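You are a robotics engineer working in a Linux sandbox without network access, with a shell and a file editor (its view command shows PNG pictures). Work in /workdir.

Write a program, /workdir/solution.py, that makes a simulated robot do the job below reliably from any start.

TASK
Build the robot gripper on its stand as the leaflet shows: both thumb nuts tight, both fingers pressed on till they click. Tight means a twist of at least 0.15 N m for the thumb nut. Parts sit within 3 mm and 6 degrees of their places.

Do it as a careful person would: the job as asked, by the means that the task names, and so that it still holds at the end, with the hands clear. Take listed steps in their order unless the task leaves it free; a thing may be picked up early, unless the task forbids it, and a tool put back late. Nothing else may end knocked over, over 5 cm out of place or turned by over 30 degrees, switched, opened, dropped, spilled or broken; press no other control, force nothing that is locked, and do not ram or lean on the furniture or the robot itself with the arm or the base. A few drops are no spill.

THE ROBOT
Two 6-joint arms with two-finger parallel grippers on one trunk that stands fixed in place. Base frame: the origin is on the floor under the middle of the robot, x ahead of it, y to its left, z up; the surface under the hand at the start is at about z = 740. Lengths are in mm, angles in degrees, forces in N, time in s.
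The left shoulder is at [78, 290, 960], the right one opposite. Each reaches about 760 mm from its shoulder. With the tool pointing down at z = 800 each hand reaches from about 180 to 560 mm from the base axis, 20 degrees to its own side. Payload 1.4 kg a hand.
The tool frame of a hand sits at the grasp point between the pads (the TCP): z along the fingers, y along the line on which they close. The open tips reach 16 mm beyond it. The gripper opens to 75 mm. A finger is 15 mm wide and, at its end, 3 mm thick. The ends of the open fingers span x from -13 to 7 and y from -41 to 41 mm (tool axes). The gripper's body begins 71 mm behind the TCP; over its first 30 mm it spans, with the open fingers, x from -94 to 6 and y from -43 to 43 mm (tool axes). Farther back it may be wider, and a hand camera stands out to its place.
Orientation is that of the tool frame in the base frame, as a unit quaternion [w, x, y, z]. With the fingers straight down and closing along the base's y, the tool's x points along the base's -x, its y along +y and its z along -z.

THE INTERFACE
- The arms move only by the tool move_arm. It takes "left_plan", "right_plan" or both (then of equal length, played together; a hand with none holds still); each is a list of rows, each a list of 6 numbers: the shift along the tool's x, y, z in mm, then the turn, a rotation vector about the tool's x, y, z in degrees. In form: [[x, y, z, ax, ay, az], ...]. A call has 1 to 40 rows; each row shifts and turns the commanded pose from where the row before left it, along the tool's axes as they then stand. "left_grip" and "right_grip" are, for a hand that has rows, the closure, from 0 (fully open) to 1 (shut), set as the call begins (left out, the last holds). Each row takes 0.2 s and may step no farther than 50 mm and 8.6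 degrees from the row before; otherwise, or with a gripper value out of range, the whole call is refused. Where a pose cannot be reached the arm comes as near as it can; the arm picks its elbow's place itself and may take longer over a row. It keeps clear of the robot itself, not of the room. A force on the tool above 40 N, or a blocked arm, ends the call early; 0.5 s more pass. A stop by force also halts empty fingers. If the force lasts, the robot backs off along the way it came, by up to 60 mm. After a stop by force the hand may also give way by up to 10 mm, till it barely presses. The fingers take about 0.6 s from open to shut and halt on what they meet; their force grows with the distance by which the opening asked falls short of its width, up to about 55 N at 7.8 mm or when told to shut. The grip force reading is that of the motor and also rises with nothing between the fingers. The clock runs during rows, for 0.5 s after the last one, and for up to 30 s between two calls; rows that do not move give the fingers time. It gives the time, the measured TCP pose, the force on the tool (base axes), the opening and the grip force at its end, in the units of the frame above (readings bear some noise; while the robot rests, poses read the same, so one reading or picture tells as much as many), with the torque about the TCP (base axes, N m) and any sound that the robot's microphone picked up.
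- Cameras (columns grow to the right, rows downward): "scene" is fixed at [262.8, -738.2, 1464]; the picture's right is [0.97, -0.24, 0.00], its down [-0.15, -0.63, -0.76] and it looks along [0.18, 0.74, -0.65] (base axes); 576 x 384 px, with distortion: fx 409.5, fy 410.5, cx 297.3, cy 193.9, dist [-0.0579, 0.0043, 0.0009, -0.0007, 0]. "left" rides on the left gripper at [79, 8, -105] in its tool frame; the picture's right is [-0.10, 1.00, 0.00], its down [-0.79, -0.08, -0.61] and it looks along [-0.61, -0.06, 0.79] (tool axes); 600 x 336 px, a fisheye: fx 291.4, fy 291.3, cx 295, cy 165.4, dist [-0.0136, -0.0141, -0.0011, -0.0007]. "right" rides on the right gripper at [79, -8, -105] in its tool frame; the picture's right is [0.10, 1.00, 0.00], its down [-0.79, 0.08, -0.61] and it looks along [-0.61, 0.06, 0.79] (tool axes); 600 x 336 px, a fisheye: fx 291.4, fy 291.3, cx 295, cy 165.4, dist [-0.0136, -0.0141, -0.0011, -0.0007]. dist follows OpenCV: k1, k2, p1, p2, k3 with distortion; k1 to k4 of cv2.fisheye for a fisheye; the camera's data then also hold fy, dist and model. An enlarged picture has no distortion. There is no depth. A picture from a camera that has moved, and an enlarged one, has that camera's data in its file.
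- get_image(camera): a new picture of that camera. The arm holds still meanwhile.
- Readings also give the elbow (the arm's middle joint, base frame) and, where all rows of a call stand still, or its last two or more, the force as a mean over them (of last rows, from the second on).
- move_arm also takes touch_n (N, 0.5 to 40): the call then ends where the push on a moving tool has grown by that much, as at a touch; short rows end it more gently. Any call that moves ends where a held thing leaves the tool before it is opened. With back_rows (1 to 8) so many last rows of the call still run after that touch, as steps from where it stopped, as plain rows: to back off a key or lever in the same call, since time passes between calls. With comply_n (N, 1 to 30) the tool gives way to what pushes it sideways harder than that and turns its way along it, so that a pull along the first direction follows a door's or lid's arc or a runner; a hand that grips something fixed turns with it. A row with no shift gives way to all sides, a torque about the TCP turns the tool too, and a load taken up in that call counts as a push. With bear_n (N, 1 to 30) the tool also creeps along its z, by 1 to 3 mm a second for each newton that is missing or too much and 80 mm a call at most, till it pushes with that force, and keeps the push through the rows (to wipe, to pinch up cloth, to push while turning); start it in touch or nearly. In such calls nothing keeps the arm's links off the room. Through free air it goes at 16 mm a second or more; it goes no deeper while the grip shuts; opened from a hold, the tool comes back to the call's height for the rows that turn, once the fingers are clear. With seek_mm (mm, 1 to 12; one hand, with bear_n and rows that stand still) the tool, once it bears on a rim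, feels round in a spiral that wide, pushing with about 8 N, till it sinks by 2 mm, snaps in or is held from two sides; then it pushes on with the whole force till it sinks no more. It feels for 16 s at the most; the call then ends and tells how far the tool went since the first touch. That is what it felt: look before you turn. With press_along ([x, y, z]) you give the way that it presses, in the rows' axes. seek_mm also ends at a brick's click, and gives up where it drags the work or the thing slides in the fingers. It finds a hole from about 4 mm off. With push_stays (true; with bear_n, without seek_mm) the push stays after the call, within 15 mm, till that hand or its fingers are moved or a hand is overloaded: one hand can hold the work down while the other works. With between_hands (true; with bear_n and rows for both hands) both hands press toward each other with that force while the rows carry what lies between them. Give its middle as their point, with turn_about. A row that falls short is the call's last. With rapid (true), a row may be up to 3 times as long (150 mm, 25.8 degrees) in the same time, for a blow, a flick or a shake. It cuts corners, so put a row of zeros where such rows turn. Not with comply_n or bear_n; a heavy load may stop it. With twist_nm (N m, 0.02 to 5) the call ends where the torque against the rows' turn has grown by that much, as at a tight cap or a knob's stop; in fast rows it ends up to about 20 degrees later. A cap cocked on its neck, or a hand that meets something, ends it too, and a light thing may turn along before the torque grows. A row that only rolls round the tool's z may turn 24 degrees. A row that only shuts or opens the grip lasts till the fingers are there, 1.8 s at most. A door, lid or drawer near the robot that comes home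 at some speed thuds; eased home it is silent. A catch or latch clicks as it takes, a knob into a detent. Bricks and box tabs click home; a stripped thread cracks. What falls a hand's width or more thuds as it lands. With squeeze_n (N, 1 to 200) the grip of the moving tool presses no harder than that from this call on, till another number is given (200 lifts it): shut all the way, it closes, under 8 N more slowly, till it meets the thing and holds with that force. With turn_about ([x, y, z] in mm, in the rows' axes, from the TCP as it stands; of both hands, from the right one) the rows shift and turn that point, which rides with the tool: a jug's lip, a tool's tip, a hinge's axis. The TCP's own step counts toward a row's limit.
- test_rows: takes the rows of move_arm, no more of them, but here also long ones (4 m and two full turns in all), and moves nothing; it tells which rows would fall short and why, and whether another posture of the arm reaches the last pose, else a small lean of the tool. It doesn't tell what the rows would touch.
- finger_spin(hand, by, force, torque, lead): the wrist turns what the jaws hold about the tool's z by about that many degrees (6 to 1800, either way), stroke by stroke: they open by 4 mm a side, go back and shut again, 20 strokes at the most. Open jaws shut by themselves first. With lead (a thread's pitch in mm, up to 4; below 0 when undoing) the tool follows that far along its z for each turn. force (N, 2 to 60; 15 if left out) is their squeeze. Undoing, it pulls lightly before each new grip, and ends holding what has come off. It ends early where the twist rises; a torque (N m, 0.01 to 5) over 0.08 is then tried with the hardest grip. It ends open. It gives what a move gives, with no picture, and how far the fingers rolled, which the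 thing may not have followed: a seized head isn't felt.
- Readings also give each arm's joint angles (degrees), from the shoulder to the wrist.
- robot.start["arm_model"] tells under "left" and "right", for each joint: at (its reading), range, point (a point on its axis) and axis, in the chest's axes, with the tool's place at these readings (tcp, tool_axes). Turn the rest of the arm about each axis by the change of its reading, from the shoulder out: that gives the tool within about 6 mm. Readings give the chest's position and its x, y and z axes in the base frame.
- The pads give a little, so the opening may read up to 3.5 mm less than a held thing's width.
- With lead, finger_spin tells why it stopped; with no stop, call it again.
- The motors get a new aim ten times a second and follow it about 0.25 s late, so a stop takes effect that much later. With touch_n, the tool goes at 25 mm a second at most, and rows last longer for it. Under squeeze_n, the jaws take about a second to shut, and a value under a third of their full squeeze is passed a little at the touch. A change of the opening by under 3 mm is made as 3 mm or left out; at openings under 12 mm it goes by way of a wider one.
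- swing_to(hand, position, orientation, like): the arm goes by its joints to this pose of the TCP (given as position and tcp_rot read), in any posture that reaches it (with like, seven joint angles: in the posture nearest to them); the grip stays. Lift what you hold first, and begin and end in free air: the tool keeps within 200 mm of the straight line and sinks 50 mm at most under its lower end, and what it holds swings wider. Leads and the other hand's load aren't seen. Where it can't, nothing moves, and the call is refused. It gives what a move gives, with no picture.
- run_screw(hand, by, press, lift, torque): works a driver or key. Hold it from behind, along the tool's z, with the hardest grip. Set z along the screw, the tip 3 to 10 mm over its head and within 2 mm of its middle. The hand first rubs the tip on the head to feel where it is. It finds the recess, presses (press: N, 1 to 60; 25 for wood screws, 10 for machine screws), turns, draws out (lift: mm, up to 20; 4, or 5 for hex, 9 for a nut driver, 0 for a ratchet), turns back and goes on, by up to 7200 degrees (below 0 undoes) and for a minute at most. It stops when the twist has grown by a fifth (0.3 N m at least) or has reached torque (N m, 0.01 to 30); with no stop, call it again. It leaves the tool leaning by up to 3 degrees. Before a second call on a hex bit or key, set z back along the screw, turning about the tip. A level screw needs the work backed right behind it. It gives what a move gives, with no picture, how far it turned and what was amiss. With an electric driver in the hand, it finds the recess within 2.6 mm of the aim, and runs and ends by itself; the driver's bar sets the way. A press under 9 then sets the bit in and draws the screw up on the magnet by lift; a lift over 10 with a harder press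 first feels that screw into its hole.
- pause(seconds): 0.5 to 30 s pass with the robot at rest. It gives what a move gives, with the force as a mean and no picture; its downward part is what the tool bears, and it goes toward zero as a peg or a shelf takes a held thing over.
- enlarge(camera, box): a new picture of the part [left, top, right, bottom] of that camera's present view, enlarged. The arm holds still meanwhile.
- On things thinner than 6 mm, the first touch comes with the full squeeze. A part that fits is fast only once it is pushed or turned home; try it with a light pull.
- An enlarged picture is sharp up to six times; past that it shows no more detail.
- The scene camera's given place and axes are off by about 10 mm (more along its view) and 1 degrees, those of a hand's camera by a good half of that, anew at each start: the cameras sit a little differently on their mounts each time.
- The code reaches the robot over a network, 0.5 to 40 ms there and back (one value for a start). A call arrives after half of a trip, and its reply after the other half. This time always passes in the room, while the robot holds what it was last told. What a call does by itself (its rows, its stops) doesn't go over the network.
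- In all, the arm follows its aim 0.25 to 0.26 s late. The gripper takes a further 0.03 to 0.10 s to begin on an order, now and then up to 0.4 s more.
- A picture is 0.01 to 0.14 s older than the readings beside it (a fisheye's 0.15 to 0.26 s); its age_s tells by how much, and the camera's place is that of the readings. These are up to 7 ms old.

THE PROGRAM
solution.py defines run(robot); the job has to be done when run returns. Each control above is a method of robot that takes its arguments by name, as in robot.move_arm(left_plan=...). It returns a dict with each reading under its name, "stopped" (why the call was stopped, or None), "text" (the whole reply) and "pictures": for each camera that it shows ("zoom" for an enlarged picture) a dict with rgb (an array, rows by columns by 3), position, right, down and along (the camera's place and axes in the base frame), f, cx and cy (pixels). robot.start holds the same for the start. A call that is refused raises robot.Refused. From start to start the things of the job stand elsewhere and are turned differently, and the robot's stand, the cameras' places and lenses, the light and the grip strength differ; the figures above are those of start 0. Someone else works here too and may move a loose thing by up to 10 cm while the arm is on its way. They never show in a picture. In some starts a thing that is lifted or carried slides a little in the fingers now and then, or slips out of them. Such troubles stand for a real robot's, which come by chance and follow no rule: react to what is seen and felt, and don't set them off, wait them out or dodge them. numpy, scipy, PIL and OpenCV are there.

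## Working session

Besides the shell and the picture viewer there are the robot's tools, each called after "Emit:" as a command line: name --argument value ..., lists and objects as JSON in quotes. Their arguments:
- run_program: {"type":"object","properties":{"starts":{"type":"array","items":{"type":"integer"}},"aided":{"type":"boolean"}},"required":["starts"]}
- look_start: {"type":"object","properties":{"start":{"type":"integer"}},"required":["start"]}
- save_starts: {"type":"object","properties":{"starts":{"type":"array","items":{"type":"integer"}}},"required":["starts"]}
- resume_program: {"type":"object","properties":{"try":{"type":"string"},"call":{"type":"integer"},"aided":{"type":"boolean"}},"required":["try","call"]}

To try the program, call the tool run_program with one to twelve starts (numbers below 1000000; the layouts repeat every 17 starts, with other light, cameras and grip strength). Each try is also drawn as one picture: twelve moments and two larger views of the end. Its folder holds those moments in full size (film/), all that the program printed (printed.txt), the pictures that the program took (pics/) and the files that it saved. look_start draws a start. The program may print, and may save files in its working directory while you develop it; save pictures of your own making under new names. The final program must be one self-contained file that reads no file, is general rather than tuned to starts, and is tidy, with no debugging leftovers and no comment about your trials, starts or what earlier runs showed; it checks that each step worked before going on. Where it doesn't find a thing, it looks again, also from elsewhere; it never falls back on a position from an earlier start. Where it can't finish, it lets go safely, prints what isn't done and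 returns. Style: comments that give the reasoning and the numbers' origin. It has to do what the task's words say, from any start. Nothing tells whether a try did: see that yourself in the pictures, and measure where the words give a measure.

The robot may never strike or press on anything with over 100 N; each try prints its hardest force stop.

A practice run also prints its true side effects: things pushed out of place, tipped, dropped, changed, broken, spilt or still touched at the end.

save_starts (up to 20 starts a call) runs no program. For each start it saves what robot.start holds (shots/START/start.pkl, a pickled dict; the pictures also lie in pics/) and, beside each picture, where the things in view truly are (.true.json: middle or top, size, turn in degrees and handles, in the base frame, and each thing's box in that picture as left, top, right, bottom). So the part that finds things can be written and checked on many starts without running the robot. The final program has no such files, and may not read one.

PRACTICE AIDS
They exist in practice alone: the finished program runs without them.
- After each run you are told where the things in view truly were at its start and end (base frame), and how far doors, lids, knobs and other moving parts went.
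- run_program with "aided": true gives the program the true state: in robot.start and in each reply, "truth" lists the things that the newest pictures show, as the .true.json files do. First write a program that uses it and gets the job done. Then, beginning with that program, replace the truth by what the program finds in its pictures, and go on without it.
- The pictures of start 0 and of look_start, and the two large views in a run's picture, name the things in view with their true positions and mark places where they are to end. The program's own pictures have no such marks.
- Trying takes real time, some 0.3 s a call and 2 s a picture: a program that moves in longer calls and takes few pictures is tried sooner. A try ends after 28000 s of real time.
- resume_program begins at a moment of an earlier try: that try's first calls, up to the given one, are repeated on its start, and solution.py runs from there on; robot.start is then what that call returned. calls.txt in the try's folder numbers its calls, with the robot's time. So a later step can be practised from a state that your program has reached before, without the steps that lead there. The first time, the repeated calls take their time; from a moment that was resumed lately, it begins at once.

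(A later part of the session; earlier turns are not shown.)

View /workdir/tmp/m.png

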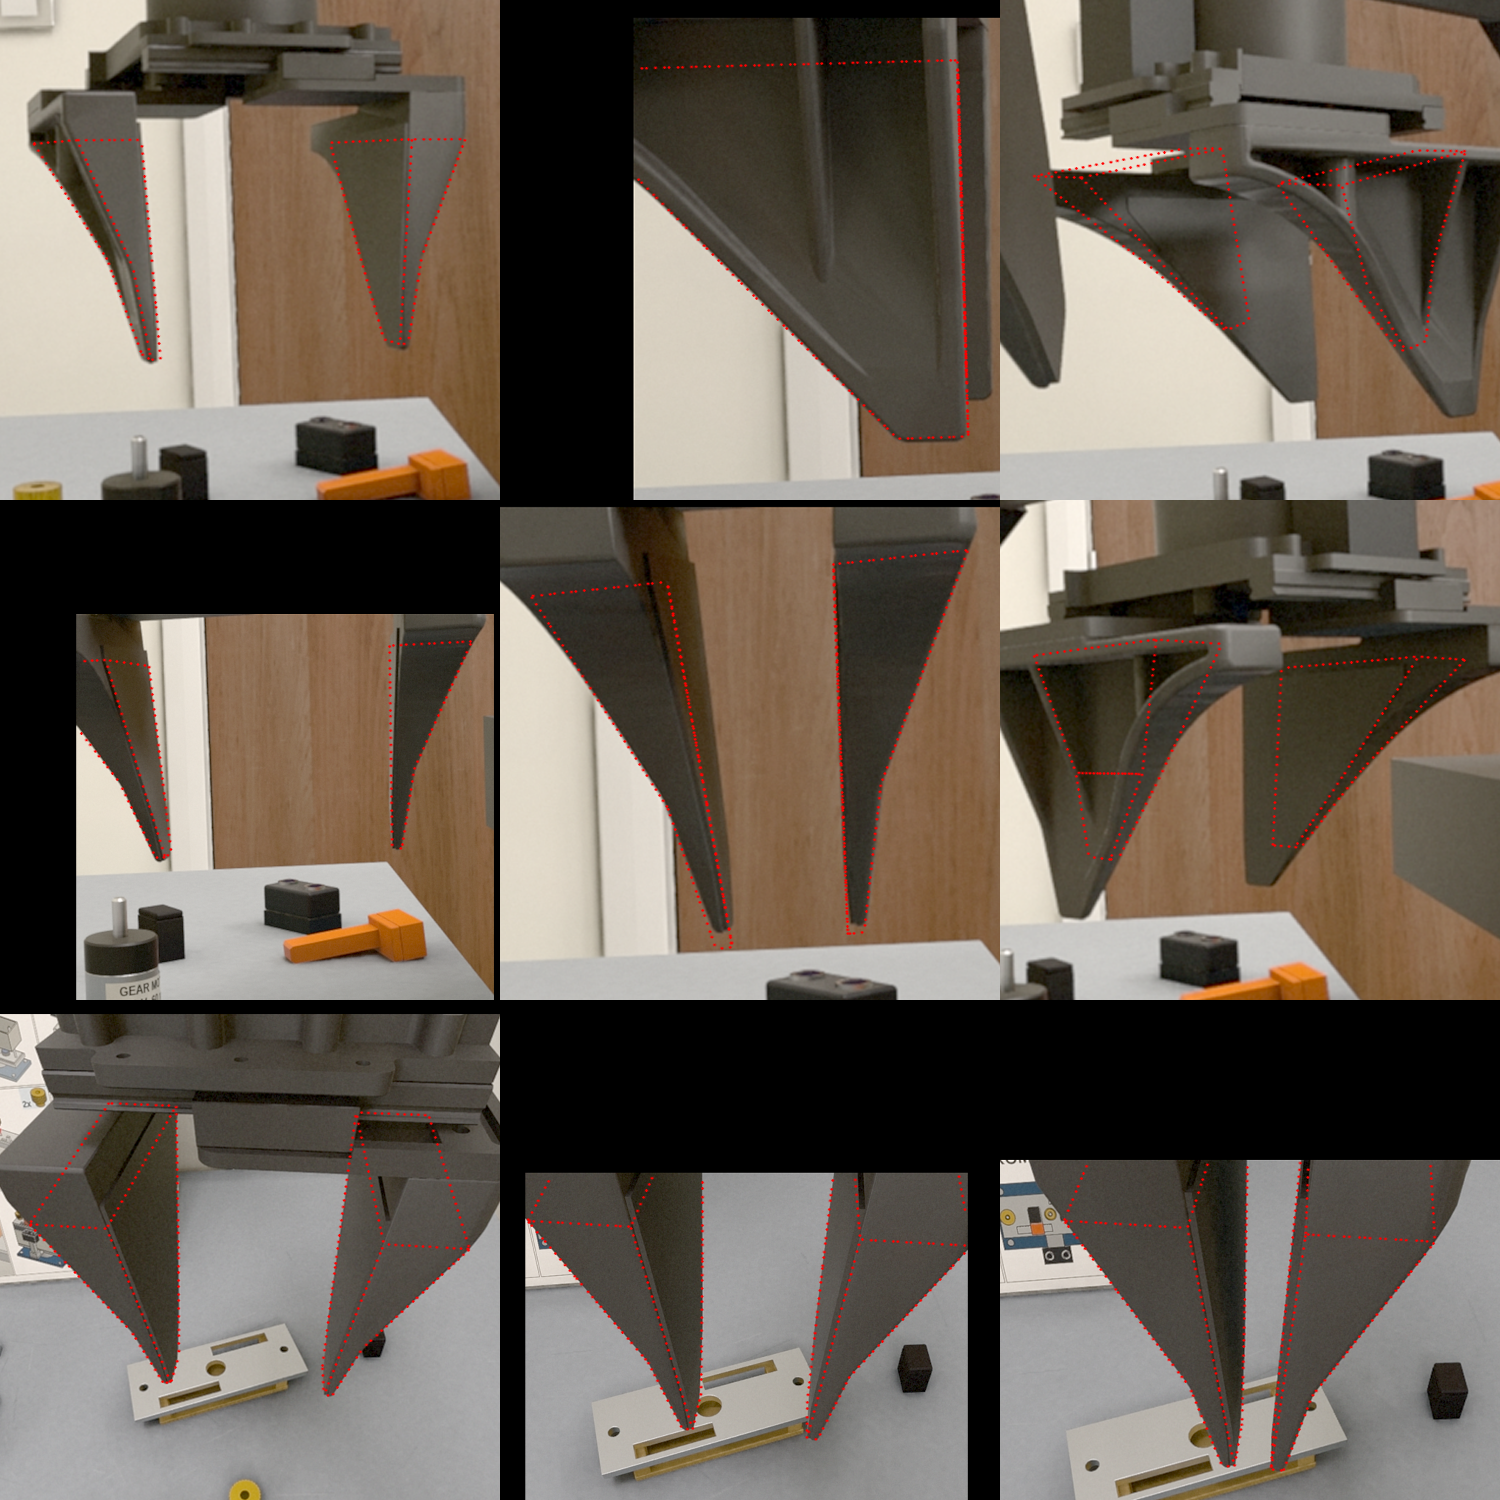

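```bash
cd /workdir && ls -la . src dev tmp runs && cat src/a_geom.py
```

```text
.:
total 40
drwxr-xr-x  9 agent agent 4096 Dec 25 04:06 .
drwxr-xr-x 22 root  root  4096 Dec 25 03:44 ..
drwxr-xr-x  3 agent agent 4096 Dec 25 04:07 dev
drwxr-xr-x  2 agent agent 4096 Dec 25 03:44 pics
drwxr-xr-x 13 agent agent 4096 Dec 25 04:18 runs
drwxr-xr-x 19 agent agent 4096 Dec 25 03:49 shots
-rw-r--r--  1 agent agent 1031 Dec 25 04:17 solution.py
drwxr-xr-x  2 agent agent 4096 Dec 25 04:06 src
drwxr-xr-x  3 agent agent 4096 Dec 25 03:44 start0
drwxr-xr-x  2 agent agent 4096 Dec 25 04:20 tmp

dev:
total 32
drwxr-xr-x 3 agent agent 4096 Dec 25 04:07 .
drwxr-xr-x 9 agent agent 4096 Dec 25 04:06 ..
drwxr-xr-x 2 agent agent 4096 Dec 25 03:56 __pycache__
-rw-r--r-- 1 agent agent 4239 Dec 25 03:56 lib0.py
-rw-r--r-- 1 agent agent  812 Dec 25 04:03 mont.py
-rw-r--r-- 1 agent agent 2916 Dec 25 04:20 pm.py
-rw-r--r-- 1 agent agent 2993 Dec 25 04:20 viz.py

runs:
total 52
drwxr-xr-x 13 agent agent 4096 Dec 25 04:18 .
drwxr-xr-x  9 agent agent 4096 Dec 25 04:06 ..
drwxr-xr-x  4 agent agent 4096 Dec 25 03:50 002_start0
drwxr-xr-x  4 agent agent 4096 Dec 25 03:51 003_start5
drwxr-xr-x  4 agent agent 4096 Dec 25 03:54 004_start0
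drwxr-xr-x  4 agent agent 4096 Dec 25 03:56 005_start0
drwxr-xr-x  4 agent agent 4096 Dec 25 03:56 005_start1
drwxr-xr-x  4 agent agent 4096 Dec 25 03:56 005_start4
drwxr-xr-x  4 agent agent 4096 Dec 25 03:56 005_start5
drwxr-xr-x  4 agent agent 4096 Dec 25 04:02 006_start10
drwxr-xr-x  4 agent agent 4096 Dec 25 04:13 007_start10
drwxr-xr-x  4 agent agent 4096 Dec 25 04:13 007_start27
drwxr-xr-x  4 agent agent 4096 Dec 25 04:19 008_start10

src:
total 32
drwxr-xr-x 2 agent agent 4096 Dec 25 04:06 .
drwxr-xr-x 9 agent agent 4096 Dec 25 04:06 ..
-rw-r--r-- 1 agent agent 9673 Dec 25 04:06 a_geom.py
-rw-r--r-- 1 agent agent 9347 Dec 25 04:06 b_fit.py

tmp:
total 193796
drwxr-xr-x 2 agent agent     4096 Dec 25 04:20 .
drwxr-xr-x 9 agent agent     4096 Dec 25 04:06 ..
-rw-r--r-- 1 agent agent      524 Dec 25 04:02 a.py
-rw-r--r-- 1 agent agent     2444 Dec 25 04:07 ba.py
-rw-r--r-- 1 agent agent 90802385 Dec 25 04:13 cal10.pkl
-rw-r--r-- 1 agent agent 90802385 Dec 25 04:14 cal27.pkl
-rw-r--r-- 1 agent agent    82273 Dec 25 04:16 calb10.pkl
-rw-r--r-- 1 agent agent    82273 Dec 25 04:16 calb27.pkl
-rw-r--r-- 1 agent agent      608 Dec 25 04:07 f1.py
-rw-r--r-- 1 agent agent      860 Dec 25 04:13 f2.py
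-rw-r--r-- 1 agent agent      584 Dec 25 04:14 f3.py
-rw-r--r-- 1 agent agent      515 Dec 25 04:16 f4.py
-rw-r--r-- 1 agent agent     1783 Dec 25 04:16 f5.py
-rw-r--r-- 1 agent agent     1574 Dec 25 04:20 f6.py
-rw-r--r-- 1 agent agent  3573769 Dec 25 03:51 l1.png
-rw-r--r-- 1 agent agent  2323735 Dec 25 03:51 l2.png
-rw-r--r-- 1 agent agent      792 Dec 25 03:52 lay.py
-rw-r--r-- 1 agent agent  1127611 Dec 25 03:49 left.png
-rw-r--r-- 1 agent agent  2607624 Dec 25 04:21 m.png
-rw-r--r-- 1 agent agent  4346988 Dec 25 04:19 m2.png
-rw-r--r-- 1 agent agent      833 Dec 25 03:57 reach.py
-rw-r--r-- 1 agent agent  1270870 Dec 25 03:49 right.png
-rw-r--r-- 1 agent agent  1336437 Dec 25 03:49 scene.png
-rw-r--r-- 1 agent agent      602 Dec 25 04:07 standT.pkl
-rw-r--r-- 1 agent agent      837 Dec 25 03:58 top.py
import cv2
import numpy as np
from scipy.spatial import ConvexHull
from scipy.spatial.transform import Rotation

cv2.setNumThreads(1)


# ----------------------------------------------------------------------------------------------
# Poses: 4 x 4 matrices, in mm. Small changes are six numbers: a shift (mm) and a turn (degrees).
# ----------------------------------------------------------------------------------------------

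def turn(vector):
    """Rotation matrix of a rotation vector in degrees."""
    return cv2.Rodrigues(np.radians(np.asarray(vector, float)))[0]


def turn_of(matrix):
    """Rotation vector in degrees of a rotation matrix."""
    m = matrix
    v = np.array([m[2, 1] - m[1, 2], m[0, 2] - m[2, 0], m[1, 0] - m[0, 1]]) / 2
    sin, cos = np.sqrt(v @ v), (m[0, 0] + m[1, 1] + m[2, 2] - 1) / 2
    if cos < -0.9:
        return Rotation.from_matrix(m[:3, :3]).as_rotvec(degrees=True)
    return np.degrees(v * (np.arctan2(sin, cos) / sin if sin > 1e-9 else 1.0))


def rot_x(degrees):
    return turn([degrees, 0, 0])


def rot_y(degrees):
    return turn([0, degrees, 0])


def rot_z(degrees):
    return turn([0, 0, degrees])


def pose(rotation=None, place=(0, 0, 0)):
    out = np.eye(4)
    if rotation is not None:
        out[:3, :3] = rotation
    out[:3, 3] = place
    return out


def shift(x=0.0, y=0.0, z=0.0):
    return pose(None, (x, y, z))


def inv(T):
    return pose(T[:3, :3].T, -T[:3, :3].T @ T[:3, 3])


def delta(six):
    return pose(turn(six[3:6]), six[:3])


def delta_of(T):
    return np.concatenate([T[:3, 3], turn_of(T)])


def apply(T, points):
    return np.asarray(points, float) @ T[:3, :3].T + T[:3, 3]


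def norm(v):
    return np.sqrt(np.sum(np.square(v), axis=-1))


def unit(v):
    return v / np.maximum(norm(v), 1e-12)[..., None]


def wrap(degrees, period=360.0):
    return (degrees + period / 2) % period - period / 2


def heading(T):
    """Direction of a frame's x axis in the ground plane, in degrees."""
    return np.degrees(np.arctan2(T[1, 0], T[0, 0]))


def lean(T):
    """Angle of a frame's z axis from the upright, in degrees."""
    return np.degrees(np.arccos(np.clip(T[2, 2], -1, 1)))


# ----------------------------------------------------------------------------------------------
# Solid models: unions of convex pieces, less convex holes.
# ----------------------------------------------------------------------------------------------

EDGE_STEP = 0.7  # mm between the points that stand for an edge


class Hull:
    """A convex piece given by its corners."""

    def __init__(self, corners, tint=None, drawn=True):
        self.corners, self.tint, self.drawn = np.array(corners, float), tint, drawn
        self.hull = ConvexHull(self.corners)
        planes = self.hull.equations
        self.planes = planes[np.unique(planes.round(5), axis=0, return_index=True)[1]]

    def depth(self, points):
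        """How far points lie outside (below 0: inside)."""
        return (points @ self.planes[:, :3].T + self.planes[:, 3]).max(-1)

    def span(self, eye, rays):
        """Where the lines eye + t * ray enter and leave the piece."""
        slope = self.planes[:, :3] @ rays.T
        slope[np.abs(slope) < 1e-12] = 1e-12
        t = -(self.planes[:, :3] @ eye + self.planes[:, 3])[:, None] / slope
        return np.where(slope < 0, t, -1e9).max(0), np.where(slope > 0, t, 1e9).min(0)

    def edges(self):
        hull = self.hull
        for i, face in enumerate(hull.simplices):
            for k, j in enumerate(hull.neighbors[i]):
                if j > i and hull.equations[i, :3] @ hull.equations[j, :3] < 0.98:
                    a, b = self.corners[np.delete(face, k)]
                    n = max(1, int(norm(b - a) / EDGE_STEP))
                    yield a + np.outer((np.arange(n) + 0.5) / n, b - a), np.tile(unit(b - a), (n, 1))

    def outline(self, eye):
        return []


class Rod:
    """An upright cylinder, or a cone's stump where a top radius is given."""

    def __init__(self, x, y, radius, z0, z1, tint=None, top=None, drawn=True):
        self.xy, self.z0, self.z1, self.tint, self.drawn = np.array([x, y], float), z0, z1, tint, drawn
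        self.r0, self.r1 = radius, radius if top is None else top
        self.corners = np.vstack([self.ring(self.r0, z0, 12)[0], self.ring(self.r1, z1, 12)[0]])

    def ring(self, radius, z, n):
        a = np.arange(n) * 2 * np.pi / n
        return (np.c_[self.xy + radius * np.c_[np.cos(a), np.sin(a)], np.full(n, z)],
                np.c_[-np.sin(a), np.cos(a), np.zeros(n)])

    def radius(self, z):
        return self.r0 + (self.r1 - self.r0) * (z - self.z0) / (self.z1 - self.z0)

    def depth(self, points):
        z = points[..., 2]
        return np.maximum(norm(points[..., :2] - self.xy) - self.radius(z), np.maximum(self.z0 - z, z - self.z1))

    def span(self, eye, rays):
        e, flat = eye[:2] - self.xy, rays[:, :2]
        a = np.maximum((flat * flat).sum(1), 1e-12)
        mid = -(flat @ e) / a
        square = mid * mid - (e @ e - min(self.r0, self.r1) ** 2) / a
        half = np.where(square > 0, np.sqrt(np.abs(square)), -1.0)
        dz = np.where(np.abs(rays[:, 2]) < 1e-12, 1e-12, rays[:, 2])
        ta, tb = (self.z0 - eye[2]) / dz, (self.z1 - eye[2]) / dz
        return np.maximum(mid - half, np.minimum(ta, tb)), np.minimum(mid + half, np.maximum(ta, tb))

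    def edges(self):
        for radius, z in ((self.r0, self.z0), (self.r1, self.z1)):
            yield self.ring(radius, z, 4 * max(3, int(np.pi * radius / EDGE_STEP / 2)))

    def outline(self, eye):
        """The two lines along which the line of sight grazes the side."""
        e = eye[:2] - self.xy
        far = norm(e)
        if far <= self.r0 or self.r0 != self.r1:
            return []
        n = max(1, int((self.z1 - self.z0) / EDGE_STEP))
        z = self.z0 + (np.arange(n) + 0.5) * (self.z1 - self.z0) / n
        angles = np.arctan2(e[1], e[0]) + np.array([-1, 1]) * np.arccos(self.r0 / far)
        return [(np.c_[np.tile(self.xy + self.r0 * np.array([np.cos(a), np.sin(a)]), (n, 1)), z],
                 np.tile([0.0, 0.0, 1.0], (n, 1))) for a in angles]


def block(x, y, z, tint=None, taper=0.0, drawn=True):
    """A box over the three ranges (one number: plus and minus that); taper draws its top face in."""
    (x0, x1), (y0, y1) = [(-r, r) if np.isscalar(r) else r for r in (x, y)]
    return Hull([(a, b, h) for h, d in ((z[0], 0.0), (z[1], taper))
                 for a in (x0 + d, x1 - d) for b in (y0 + d, y1 - d)], tint, drawn)


class Model:
    """The shape of a thing, with the creases and outlines that a picture would show."""

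    def __init__(self, pieces, holes=()):
        self.pieces, self.holes = list(pieces), list(holes)
        self.corners = np.vstack([p.corners for p in self.pieces])
        self.low, self.high = self.corners.min(0), self.corners.max(0)
        self.middle = (self.low + self.high) / 2
        self.radius = norm(self.corners - self.middle).max()
        self.cuts = [[h for h in self.holes if (h.corners.min(0) < p.corners.max(0)).all()
                      and (h.corners.max(0) > p.corners.min(0)).all()] for p in self.pieces]
        self._creases = None

    def piece_at(self, points):
        """Index of the piece that holds each point, or -1."""
        index = np.full(points.shape[:-1], -1)
        for i, piece in enumerate(self.pieces):
            index[piece.depth(points) < 0] = i
        for hole in self.holes:
            index[hole.depth(points) < 0] = -1
        return index

    def creases(self):
        """Points and directions of the pieces' edges, less those buried or lying in a plain face."""
        if self._creases is None:
            found = [e for p in self.pieces + self.holes if p.drawn for e in p.edges()]
            points, along = (np.vstack(v) for v in zip(*found))
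            side = unit(np.cross(along, [0.31, 0.57, 0.76]))
            angle = np.arange(16)[:, None, None] * np.pi / 8 + 0.01
            ring = self.piece_at(points + 0.1 * (np.cos(angle) * side + np.sin(angle) * np.cross(along, side)))
            filled = (ring >= 0).sum(0)
            names = [p.tint for p in self.pieces]
            tint = np.array([names.index(n) for n in names])[ring]
            mixed = np.where(ring >= 0, tint, -1).max(0) != np.where(ring >= 0, tint, 999).min(0)
            keep = (filled > 0) & (filled < 16) & ((filled != 8) | mixed)
            self._creases = points[keep], along[keep]
        return self._creases

    def lines(self, eye):
        found = [self.creases()] + [o for p in self.pieces if p.drawn for o in p.outline(eye)]
        return (np.vstack(v) for v in zip(*found))

    def hit(self, eye, rays):
        """For lines eye + t * ray: t at the first solid met (inf: none), and that piece's index."""
        first, which = np.full(len(rays), np.inf), np.full(len(rays), -1)
        to = self.middle - eye
        near = np.flatnonzero((rays @ to) ** 2 > (to @ to - self.radius ** 2) * (rays * rays).sum(1))
        if len(near):
            rays, best, index = rays[near], first[near], which[near]
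            gaps = {id(h): h.span(eye, rays) for h in self.holes}
            for i, (piece, cuts) in enumerate(zip(self.pieces, self.cuts)):
                enter, leave = piece.span(eye, rays)
                for hole in cuts + cuts[:-1]:
                    a, b = gaps[id(hole)]
                    enter = np.where((a <= enter) & (b > enter), b, enter)
                met = (leave > enter + 1e-4) & (enter < best) & (leave > 0)
                best[met], index[met] = enter[met], i
            first[near], which[near] = best, index
        return first, which
```

```bash
cd /workdir && cat src/b_fit.py && cat dev/lib0.py dev/viz.py dev/mont.py dev/pm.py
```

```text
from a_geom import *


# ----------------------------------------------------------------------------------------------
# Pictures, and the fitting of models to their edges.
# ----------------------------------------------------------------------------------------------

class Picture:
    """An enlarged picture, which is a plain pinhole view. Its frame: x right, y down, z along."""

    def __init__(self, data):
        self.rgb = np.asarray(data["rgb"])
        self.f, self.centre = float(data["f"]), np.array([data["cx"], data["cy"]], float)
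        self.size = np.array(self.rgb.shape[1::-1])
        self.told = camera_pose(data)
        self._slopes = None

    def pixels(self, points):
        return self.f * points[..., :2] / np.maximum(points[..., 2:], 1.0) + self.centre

    def rays(self, pixels):
        flat = (np.asarray(pixels, float) - self.centre) / self.f
        return np.concatenate([flat, np.ones(flat.shape[:-1] + (1,))], -1)

    def holds(self, pixels, margin=3):
        return ((pixels >= margin) & (pixels < self.size - 1 - margin)).all(-1)

    def slopes(self):
        """Colour gradients, in units of the picture's grain. A logarithm evens out light and shade."""
        if self._slopes is None:
            image = self.rgb.astype(np.float32)
            image = cv2.GaussianBlur(np.log(image + 0.35 * image.mean() + 4), (0, 0), 0.9)
            dx, dy = cv2.Scharr(image, -1, 1, 0) / 32, cv2.Scharr(image, -1, 0, 1) / 32
            grain = np.median(np.sqrt((dx * dx + dy * dy).sum(-1)))
            grain = max(float(grain), 0.004)
            self._slopes = dx / grain, dy / grain
        return self._slopes


def camera_pose(data):
    axes = np.array([data["right"], data["down"], data["along"]], float).T
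    return pose(Rotation.from_matrix(axes).as_matrix(), data["position"])


def sample(image, pixels):
    pixels = pixels.astype(np.float32)
    return cv2.remap(image, pixels[..., 0], pixels[..., 1], cv2.INTER_LINEAR, borderMode=cv2.BORDER_CONSTANT)


def visible_edges(picture, model, T, others=(), spacing=5.0):
    """A model's edge points that the picture shows, about spacing pixels apart, with their normals
    in the picture. T is the model's pose in the camera; others are (model, pose) that may hide it."""
    eye = inv(T)[:3, 3]
    points, along = model.lines(eye)
    seen = apply(T, points)
    pixels = picture.pixels(seen)
    tangent = picture.pixels(seen + EDGE_STEP * along @ T[:3, :3].T) - pixels
    length = norm(tangent)
    marks = np.floor(np.cumsum(np.minimum(length, spacing)) / spacing + 1e-6)
    keep = np.flatnonzero((np.diff(marks, prepend=0) > 0) & picture.holds(pixels) & (seen[:, 2] > 20))
    reach = 1 - 0.4 / norm(seen[keep])
    clear = model.hit(eye, points[keep] - eye)[0] > reach
    for other, where in others:
        back = inv(where)
        clear &= other.hit(back[:3, 3], seen[keep] @ back[:3, :3].T)[0] > reach
    keep = keep[clear]
    return points[keep], unit(tangent[keep])[:, ::-1] * [1, -1]


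def edge_profiles(picture, pixels, normals, reach):
    """Edge strength across each model edge, from -reach to reach pixels."""
    steps = np.arange(-reach - 1, reach + 2)
    tangents = normals[:, ::-1] * [-1, 1]
    line = pixels[:, None] + steps[:, None] * normals[:, None]
    dx, dy = (sum(sample(g, line + s * tangents[:, None]) for s in (-1.7, 0, 1.7)) / 3 for g in picture.slopes())
    nx, ny = (normals[:, i, None, None].astype(np.float32) for i in (0, 1))
    across, slant = norm(dx * nx + dy * ny), norm(dx * ny - dy * nx)
    return across, slant


def edge_marks(picture, pixels, normals, reach):
    """Candidate edges across each model edge: offsets in pixels, and a belief from 0 to 1."""
    across, slant = edge_profiles(picture, pixels, normals, reach)
    before, here, after = across[:, :-2], across[:, 1:-1], across[:, 2:]
    peak = (here > before) & (here >= after)
    offset = np.arange(-reach, reach + 1) + 0.5 * (after - before) / np.maximum(2 * here - before - after, 1e-6) * peak
    strength = np.maximum(here - 2.2 * slant[:, 1:-1] - 1.0, 0)
    belief = peak * strength / (strength + 3.0)
    best = np.argsort(-belief, 1)[:, :6]
    return np.take_along_axis(offset, best, 1), np.take_along_axis(belief, best, 1)


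class Fit:
    """What fit() found: parameters, their covariance, and per term the count of visible edge points
    and the share of them that lie on an edge of the picture."""

    def __init__(self, values, covariance, counts, shares):
        self.values, self.covariance, self.counts, self.shares = values, covariance, counts, shares
        self.spread = np.sqrt(np.diag(covariance))
        self.share = float(np.dot(counts, shares) / max(1, sum(counts)))


def fit(terms, poses, spread, start=None, reaches=(14, 7, 3), spacing=5.0):
    """Fit parameters so that model edges fall on picture edges.

    terms: (picture, model, hiders) each, where hiders(T) lists what may hide the model when it
    stands at T in the camera. poses(values) gives each term's T. spread: how far each parameter is
    expected to lie from zero. Each edge point is drawn to all picture edges within its reach by a
    weight that narrows step by step, so a wrong neighbour does not hold it."""
    spread = np.asarray(spread, float)
    values = np.zeros(len(spread)) if start is None else np.array(start, float)
    prior = np.diag(spread ** -2.0)
    for reach in reaches:
        now = poses(values)
        nudged = [poses(values + 1e-3 * e) for e in np.eye(len(values))]
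        rows, offsets, beliefs, counts = [], [], [], []
        for k, ((picture, model, hiders), T) in enumerate(zip(terms, now)):
            points, normals = visible_edges(picture, model, T, hiders(T) if hiders else (), spacing)
            counts.append(len(points))
            if len(points):
                pixels = picture.pixels(apply(T, points))
                rows.append(np.stack([((picture.pixels(apply(n[k], points)) - pixels) * normals).sum(1)
                                      for n in nudged], 1) / 1e-3)
                offset, belief = edge_marks(picture, pixels, normals, reach)
                offsets.append(offset)
                beliefs.append(belief)
        if not rows:
            return Fit(values, np.diag(spread ** 2), counts, [0.0] * len(terms))
        rows, offsets, beliefs = np.vstack(rows), np.vstack(offsets), np.vstack(beliefs)
        step = np.zeros(len(values))
        for width in np.repeat(np.geomspace(reach / 2, max(0.7, reach / 6), 4), 3):
            weight = beliefs * np.exp(-0.5 * ((offsets - (rows @ step)[:, None]) / width) ** 2)
            total = weight.sum(1)
            aim = (weight * offsets).sum(1) / np.maximum(total, 1e-9)
            # Neighbouring points err alike, so each counts as a tenth of a measurement.
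            trust = 0.1 * total / (total + 0.15) / width ** 2
            information = rows.T @ (rows * trust[:, None]) + prior
            step = np.linalg.solve(information, rows.T @ (trust * aim) - prior @ values)
        values = values + step
    on_edge = np.minimum(1.5 * (beliefs * np.exp(-0.5 * ((offsets - (rows @ step)[:, None]) / 1.2) ** 2)).max(1), 1)
    shares = [float(s.mean()) if len(s) else 0.0 for s in np.split(on_edge, np.cumsum(counts)[:-1])]
    return Fit(values, np.linalg.inv(information), counts, shares)


def best_shift(picture, model, T, reach, others=(), coarse=3):
    """Slide a model's edges over the picture by up to reach pixels; gives its pose at the best
    match and the match from 0 to 1."""
    points, normals = visible_edges(picture, model, T, others, 7.0)
    if len(points) < 8:
        return T, 0.0
    maps = direction_maps(picture, coarse)
    r = int(reach / coarse) + 1
    padded = np.pad(maps, ((0, 0), (r, r), (r, r)))
    cells = np.minimum((picture.pixels(apply(T, points)) / coarse).astype(int), np.array(maps.shape[:0:-1]) - 1)
    bins = np.round(np.arctan2(normals[:, 1], normals[:, 0]) / np.pi * len(maps)).astype(int) % len(maps)
    total = np.zeros((2 * r + 1, 2 * r + 1), np.float32)
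    for (u, v), b in zip(cells, bins):
        total += padded[b, v:v + 2 * r + 1, u:u + 2 * r + 1]
    v, u = np.unravel_index(total.argmax(), total.shape)
    middle = apply(T, model.middle)
    a, b = unit(middle), unit(picture.rays(picture.pixels(middle) + coarse * np.array([u - r, v - r])))
    return pose(turn(np.degrees(np.cross(a, b)))) @ T, float(total.max() / len(points))


def direction_maps(picture, coarse, count=12):
    """For each of count directions, a shrunk map of where the picture has edges that face that way."""
    cache = picture.__dict__.setdefault("_maps", {})
    if coarse not in cache:
        dx, dy = picture.slopes()
        xx, yy, xy = (cv2.blur((a * b).sum(-1), (3, 3)) for a, b in ((dx, dx), (dy, dy), (dx, dy)))
        strength = np.maximum(np.sqrt(np.hypot(xx - yy, 2 * xy)) - 2.0, 0)
        strength /= strength + 3.0
        angle = np.arctan2(2 * xy, xx - yy) / 2
        maps = []
        for k in range(count):
            one = strength * np.maximum(np.cos(2 * (angle - k * np.pi / count)), 0) ** 6
            one = cv2.dilate(one, np.ones((coarse, coarse), np.uint8))[coarse // 2::coarse, coarse // 2::coarse]
            maps.append(cv2.GaussianBlur(one, (0, 0), 0.6))
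        cache[coarse] = np.array(maps)
    return cache[coarse]
import numpy as np, pickle, time
from scipy.spatial.transform import Rotation as Rot
def rv(v): return Rot.from_rotvec(np.asarray(v,float)).as_matrix()
def lg(R): return Rot.from_matrix(R).as_rotvec()
def T_(R=None,p=(0,0,0)):
    T=np.eye(4)
    if R is not None: T[:3,:3]=R
    T[:3,3]=p; return T
def inv(T): return T_(T[:3,:3].T,-T[:3,:3].T@T[:3,3])
def rz(d): return rv([0,0,np.radians(d)])
def ry(d): return rv([0,np.radians(d),0])
def rx(d): return rv([np.radians(d),0,0])
DOWN=np.diag([-1.,1,-1])
J=[0,1,3,4,5,6]
class Arm:
    def __init__(s,robot,side):
        s.robot,s.side=robot,side
        m=robot.start['arm_model'][side]
        c=np.array([0,0,960.])
        s.q0=np.array(m['at'])[J]; s.rng=np.array(m['range'])[J]
        s.pt=np.array(m['point'])[J]+c; ax=np.array(m['axis'])[J]; s.ax=ax/np.linalg.norm(ax,axis=1)[:,None]
        s.T0=T_(Rot.from_matrix(np.array(m['tool_axes']).T).as_matrix(),np.array(m['tcp'])+c)
        s.take(robot.start); s.cmd=s.T.copy(); s.log=[]
    def take(s,r):
        s.r=r
        w,x,y,z=r[s.side+'_tcp_rot']
        s.T=T_(Rot.from_quat([x,y,z,w]).as_matrix(),r[s.side+'_position'])
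        s.q=np.array(r[s.side+'_joint angles'])[J]; s.F=np.array(r[s.side+'_contact_force']); s.M=np.array(r[s.side+'_moment']); s.w=r[s.side+'_width']
    def fk(s,q,jac=False):
        T=np.eye(4); A=[];P=[]
        for i in range(6):
            A.append(T[:3,:3]@s.ax[i]); P.append(T[:3,:3]@s.pt[i]+T[:3,3])
            R=rv(s.ax[i]*np.radians(q[i]-s.q0[i])); T=T@T_(R,s.pt[i]-R@s.pt[i])
        T=T@s.T0
        if not jac: return T
        A=np.array(A);P=np.array(P)
        return T,np.vstack([np.cross(A,T[:3,3]-P).T*np.pi/180,A.T])
    def ik(s,T,q=None):
        q=(s.q if q is None else q).copy()
        for it in range(60):
            Tq,Jq=s.fk(q,True)
            e=np.r_[T[:3,3]-Tq[:3,3],np.degrees(lg(T[:3,:3]@Tq[:3,:3].T))]
            if np.abs(e).max()<1e-3: break
            d=np.linalg.solve(Jq.T@Jq+1e-3*np.eye(6),Jq.T@e)
            q+=d*min(1,20/np.abs(d).max())
        return q,np.abs(e).max()<0.1 and (q>s.rng[:,0]).all() and (q<s.rng[:,1]).all()
    def rows(s,Ts):
        out=[];c=s.cmd
        for T in Ts:
            D=inv(c)@T; out.append([float(x) for x in np.r_[D[:3,3],np.degrees(lg(D[:3,:3]))]]); c=T
        return out
    def line(s,A,B,mm=45,deg=8):
        d=B[:3,3]-A[:3,3]; w=lg(B[:3,:3]@A[:3,:3].T)
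        n=max(1,int(np.ceil(max(np.linalg.norm(d)/mm,np.degrees(np.linalg.norm(w))/deg))))
        return [T_(rv(w*k/n)@A[:3,:3],A[:3,3]+d*k/n) for k in range(1,n+1)]
    def play(s,Ts,grip=None,**kw):
        for i in range(0,len(Ts),40):
            a={s.side+'_plan':s.rows(Ts[i:i+40])}
            if grip is not None: a[s.side+'_grip']=float(grip)
            r=s.robot.move_arm(**a,**kw); s.cmd=Ts[i:i+40][-1].copy(); s.take(r)
            s.log.append((s.cmd.copy(),s.T.copy(),s.q.copy(),s.F.copy(),s.M.copy(),r['t'],r['stopped']))
            if r['stopped']: print('STOP',r['stopped']); break
        return r
    def go(s,T,mm=45,deg=8,**kw): return s.play(s.line(s.cmd,T,mm,deg),**kw)
    def goq(s,T,**kw):
        qa,_=s.ik(s.cmd); qb,ok=s.ik(T,s.seed(T))
        assert ok,(qb,)
        n=1
        while True:
            Ts=[s.fk(qa+(qb-qa)*k/n) for k in range(1,n+1)]
            R=np.array(s.rows(Ts))
            if np.linalg.norm(R[:,:3],axis=1).max()<48 and np.linalg.norm(R[:,3:],axis=1).max()<8.4: break
            n+=1
        return s.play(Ts,**kw)
    def seed(s,T):
        p=T[:3,3]-s.pt[0]; a=np.degrees(np.arctan2(p[1],p[0])); sg=s.ax[0][2]
        yaw=np.degrees(np.arctan2(-T[0,1],T[1,1]))
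        return np.array([a*sg,40,60,70,90,((a-yaw+180)%360-180)*sg])
def topix(p,X):
    d=np.atleast_2d(X)-p['position']; x,y,z=d@p['right'],d@p['down'],d@p['along']
    a,b=x/z,y/z
    if p.get('model')=='fisheye':
        r=np.hypot(x,y); th=np.arctan2(r,z); k=p['dist']; td=th*(1+k[0]*th**2+k[1]*th**4+k[2]*th**6+k[3]*th**8)
        a,b=x*td/np.maximum(r,1e-9),y*td/np.maximum(r,1e-9)
    elif p.get('model')=='radial':
        k=p['dist']; r2=a*a+b*b; g=1+k[0]*r2+k[1]*r2*r2+k[4]*r2**3
        a,b=a*g+2*k[2]*a*b+k[3]*(r2+2*a*a),b*g+k[2]*(r2+2*b*b)+2*k[3]*a*b
    return np.c_[p['f']*a+p['cx'],p.get('fy',p['f'])*b+p['cy']]
import sys; sys.path[:0]=['/workdir/src','/workdir/dev']
from b_fit import *
from mont import mont
import pickle
np.set_printoptions(precision=2,suppress=True,linewidth=170)
def overlay(pic,items,k=1,crop=False,gamma=0.75,others=()):
    lut=(255*(np.arange(256)/255)**gamma).astype(np.uint8)
    im=lut[pic.rgb]; off=np.zeros(2)
    if crop:
        px=np.vstack([pic.pixels(apply(T,m.corners)) for m,T in items[:1]]); c=(px.min(0)+px.max(0))/2; h=(px.max(0)-px.min(0)).max()/2*1.1+8
        k=crop/(2*h); off=c-h
    size=(crop,crop) if crop else tuple(int(v*k) for v in pic.size)
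    im=cv2.warpAffine(im,np.array([[k,0,-off[0]*k],[0,k,-off[1]*k]]),size,flags=cv2.INTER_CUBIC)
    for j,(m,T) in enumerate(items):
        P,N=visible_edges(pic,m,T,[it for i,it in enumerate(items) if i!=j]+list(others),spacing=7/k)
        for p in (pic.pixels(apply(T,P))-off)*k:
            cv2.circle(im,(int(p[0]*16),int(p[1]*16)),12,[(255,0,0),(0,255,0),(0,255,255),(255,0,255)][j%4],-1,cv2.LINE_AA,4)
    return im
def dimfit(build,dims,free,pics,Ts,iters=4,reach=(6,4,3,3),sig=1.0,args=None,keep=None,group=None):
    """joint fit of model dimensions and one pose per picture"""
    dims=dict(dims); Ts=list(Ts); group=group or list(range(len(pics)))
    for it in range(iters):
        rch=reach[min(it,len(reach)-1)]; cache={}
        A=[];O=[];B=[]
        for i,(p,T) in enumerate(zip(pics,Ts)):
            key=args[i] if args else ()
            if key not in cache: cache[key]=build(dims,*key),[build({**dims,f:dims[f]+0.03},*key) for f in free]
            m,ms=cache[key]
            P,N=visible_edges(p,m,T,(),3.0)
            if keep is not None: kk=keep(P); P,N=P[kk],N[kk]
            px=p.pixels(apply(T,P)); eye=inv(T)[:3,3]
            J=np.zeros((len(P),len(free)+6*len(pics)))
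            for k in range(6):
                J[:,len(free)+6*group[i]+k]=((p.pixels(apply(T@delta(1e-3*np.eye(6)[k]),P))-px)*N).sum(1)/1e-3
            from scipy.spatial import cKDTree
            for k,m2 in enumerate(ms):
                P2,A2=m2.lines(eye); d,j=cKDTree(P2).query(P); dv=P2[j]-P; dv-=A2[j]*(dv*A2[j]).sum(1)[:,None]
                dv[norm(dv)>0.08]=0
                J[:,k]=((p.pixels(apply(T,P+dv))-px)*N).sum(1)/0.03
            o,b=edge_marks(p,px,N,rch); A.append(J);O.append(o);B.append(b)
        A=np.vstack(A);O=np.vstack(O);B=np.vstack(B); x=np.zeros(A.shape[1])
        pr=np.diag(np.r_[np.full(len(free),sig**-2),np.tile([.01]*3+[.1]*3,len(pics))])
        for w in np.repeat(np.geomspace(rch/2,0.8,4),3):
            W=B*np.exp(-.5*((O-(A@x)[:,None])/w)**2); t=W.sum(1); aim=(W*O).sum(1)/np.maximum(t,1e-9); tr=.1*t/(t+.15)/w**2
            H=A.T@(A*tr[:,None])+pr; x=np.linalg.solve(H,A.T@(tr*aim))
        for k,f in enumerate(free): dims[f]+=x[k]
        Ts=[T@delta(x[len(free)+6*group[i]:][:6]) for i,T in enumerate(Ts)]
    sd=np.sqrt(np.diag(np.linalg.inv(H)))
    print(' '.join(f'{f}={dims[f]:.2f}({sd[k]:.2f})' for k,f in enumerate(free)))
    return dims,Ts
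import cv2,numpy as np
def mont(ims,cols,fn='/workdir/tmp/m.png',size=None,rot=False,labels=None,gamma=0.75):
    o=[]
    lut=(255*(np.arange(256)/255)**gamma).astype(np.uint8)
    for i,im in enumerate(ims):
        im=lut[im[...,::-1]].copy()
        if rot: im=im[::-1,::-1].copy()
        if size:
            k=size/max(im.shape[:2]); im=cv2.resize(im,None,fx=k,fy=k,interpolation=cv2.INTER_AREA if k<1 else cv2.INTER_CUBIC)
        if labels is not None: cv2.putText(im,str(labels[i]),(4,16),0,0.5,(0,255,255),1,cv2.LINE_AA)
        o.append(im)
    H=max(i.shape[0] for i in o);W=max(i.shape[1] for i in o)
    o=[np.pad(i,((0,H-i.shape[0]),(0,W-i.shape[1]),(0,0))) for i in o]
    while len(o)%cols: o.append(o[0]*0)
    cv2.imwrite(fn,np.vstack([np.hstack(o[i:i+cols]) for i in range(0,len(o),cols)]))
from viz import *
class G:
    def __init__(s,d): s.__dict__.update(d)
STAND=dict(pu=75,pv=45,pz=6,ou=65,ov=35,orr=4.5,oz=8.5,pr=26,zb0=28,zb=34,bu=72,bv=28,tu=68.5,tv=24.5,zs=37,zs0=35.8,tt=1.2,su=62,sr=3,zt0=114.5,zt=116,st=1.8,zth=105,
  ro=19,ri=15.8,zr=47,cu=32,co=10.8,ci=8.6,zc=45,xu=-32,xw=4.5,xl=20.8,xiw=1.6,xil=17.8,zx=47,mv=-58,mw=11.6,mi=7.7,zm=44,za=30,za0=27,aw=11.6)
def stand(d):
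    g=G(d)
    P=[block(g.pu,g.pv,(0,g.pz),'blue'),Rod(0,0,g.pr,g.pz,g.zb0,'steel'),block(g.bu,g.bv,(g.zb0,g.zb),'steel'),block(g.tu,g.tv,(g.zb,g.zs0),'steel'),block(g.tu,g.tv,(g.zs0,g.zs),'steel',g.tt),
       Rod(0,0,g.ro,g.zs,g.zr,'steel'),Rod(g.cu,0,g.co,g.zs,g.zc,'black'),block((g.xu-g.xw,g.xu+g.xw),g.xl,(g.zs,g.zx),'black'),
       block(g.mw,(g.mv-g.mw,g.mv+g.mw),(g.za,g.zm),'steel'),block(g.mw,(g.mv-g.mw,-g.bv+3),(g.za0,g.za),'steel')]
    P+=[Rod(a*g.ou,b*g.ov,g.orr,g.pz,g.oz,'steel') for a in(-1,1) for b in(-1,1)]
    for a in(-1,1): P+=[Rod(a*g.su,0,g.sr,g.zs,g.zth,'steel'),Rod(a*g.su,0,g.sr,g.zth,g.zt0,'bright'),Rod(a*g.su,0,g.sr,g.zt0,g.zt,'bright',g.st)]
    H=[Rod(0,0,g.ri,g.zs,g.zr),Rod(g.cu,0,g.ci,g.zs,g.zc),block((g.xu-g.xiw,g.xu+g.xiw),g.xil,(g.zs,g.zx)),block(g.mi,(g.mv-g.mi,g.mv+g.mi),(g.za,g.zm))]
    return Model(P,H)
STAND=dict(pu=74.92,pv=44.91,pz=5.8,ou=64.2,ov=35.1,orr=4.7,oz=9.12,pr=25.55,zb0=27.05,zb=34,bu=72,bv=27.96,tu=68.55,tv=24.5,zs=37.69,zs0=36.2,tt=1.58,su=61.14,sr=2.92,zt0=114.15,zt=115.53,st=1.95,zth=102.92,
  ro=19.02,ri=15.56,zr=47.66,cu=32.06,co=10.87,ci=8.54,zc=45.5,xu=-32.06,xw=4.18,xl=20.45,xiw=1.55,xil=17.67,zx=48.4,mv=-58.13,mw=11.57,mi=7.81,zm=44.28,za=30.3,za0=26.5)
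STAND={k:v/1.002 for k,v in STAND.items()}
JAW=dict(zt=16,xf=6.5,xa=-5,ta=2.2,zb=-9,xb=-27,tb=6.5,tb2=6.5,zc=-47,xc=-63,tc=22,tc2=21,yi=0,xf2=6.5)
def jaws(d,w):
    g=G(d); P=[]
    for s in(-1,1):
        y=lambda t:s*(w/2+g.yi+t)
        xfb=g.xf+(g.xf2-g.xf)*(g.zt-g.zb)/(g.zt-g.zc)
        A=[(g.xf,y(0),g.zt),(g.xa,y(0),g.zt),(g.xf,y(g.ta),g.zt),(g.xa,y(g.ta),g.zt)]
        B=[(xfb,y(0),g.zb),(g.xb,y(0),g.zb),(xfb,y(g.tb),g.zb),(g.xb,y(g.tb2),g.zb)]
        C=[(g.xf2,y(0),g.zc),(g.xc,y(0),g.zc),(g.xf2,y(g.tc),g.zc),(g.xc,y(g.tc2),g.zc)]
        P+=[Hull(A+B,'jaw'),Hull(B+C,'jaw')]
    return Model(P)
JAW=dict(zt=16,xf=6.5,xa=-5.5,ta=2.6,zb=-13,xb=-29,tb=7.5,tb2=7.5,zc=-47,xc=-56,tc=20,tc2=20,yi=0,yc=3.3,xf2=6.5,yx=0)
def jaws(d,w):
    g=G(d); P=[]
    for s in(-1,1):
        y=lambda t:s*(w/2+t)
        k=(g.zt-g.zb)/(g.zt-g.zc); xfb=g.xf+(g.xf2-g.xf)*k; yb=g.yi+(g.yc-g.yi)*k; u=lambda x:g.yx*(g.xf-x)/60
        A=[(g.xf,y(g.yi),g.zt),(g.xa,y(g.yi+u(g.xa)),g.zt),(g.xf,y(g.ta),g.zt),(g.xa,y(g.ta),g.zt)]
        B=[(xfb,y(yb),g.zb),(g.xb,y(yb+u(g.xb)),g.zb),(xfb,y(g.tb),g.zb),(g.xb,y(g.tb2),g.zb)]
        C=[(g.xf2,y(g.yc),g.zc),(g.xc,y(g.yc+u(g.xc)),g.zc),(g.xf2,y(g.tc),g.zc),(g.xc,y(g.tc2),g.zc)]
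        P+=[Hull(A+B,'jaw'),Hull(B+C,'jaw')]
    return Model(P)
```

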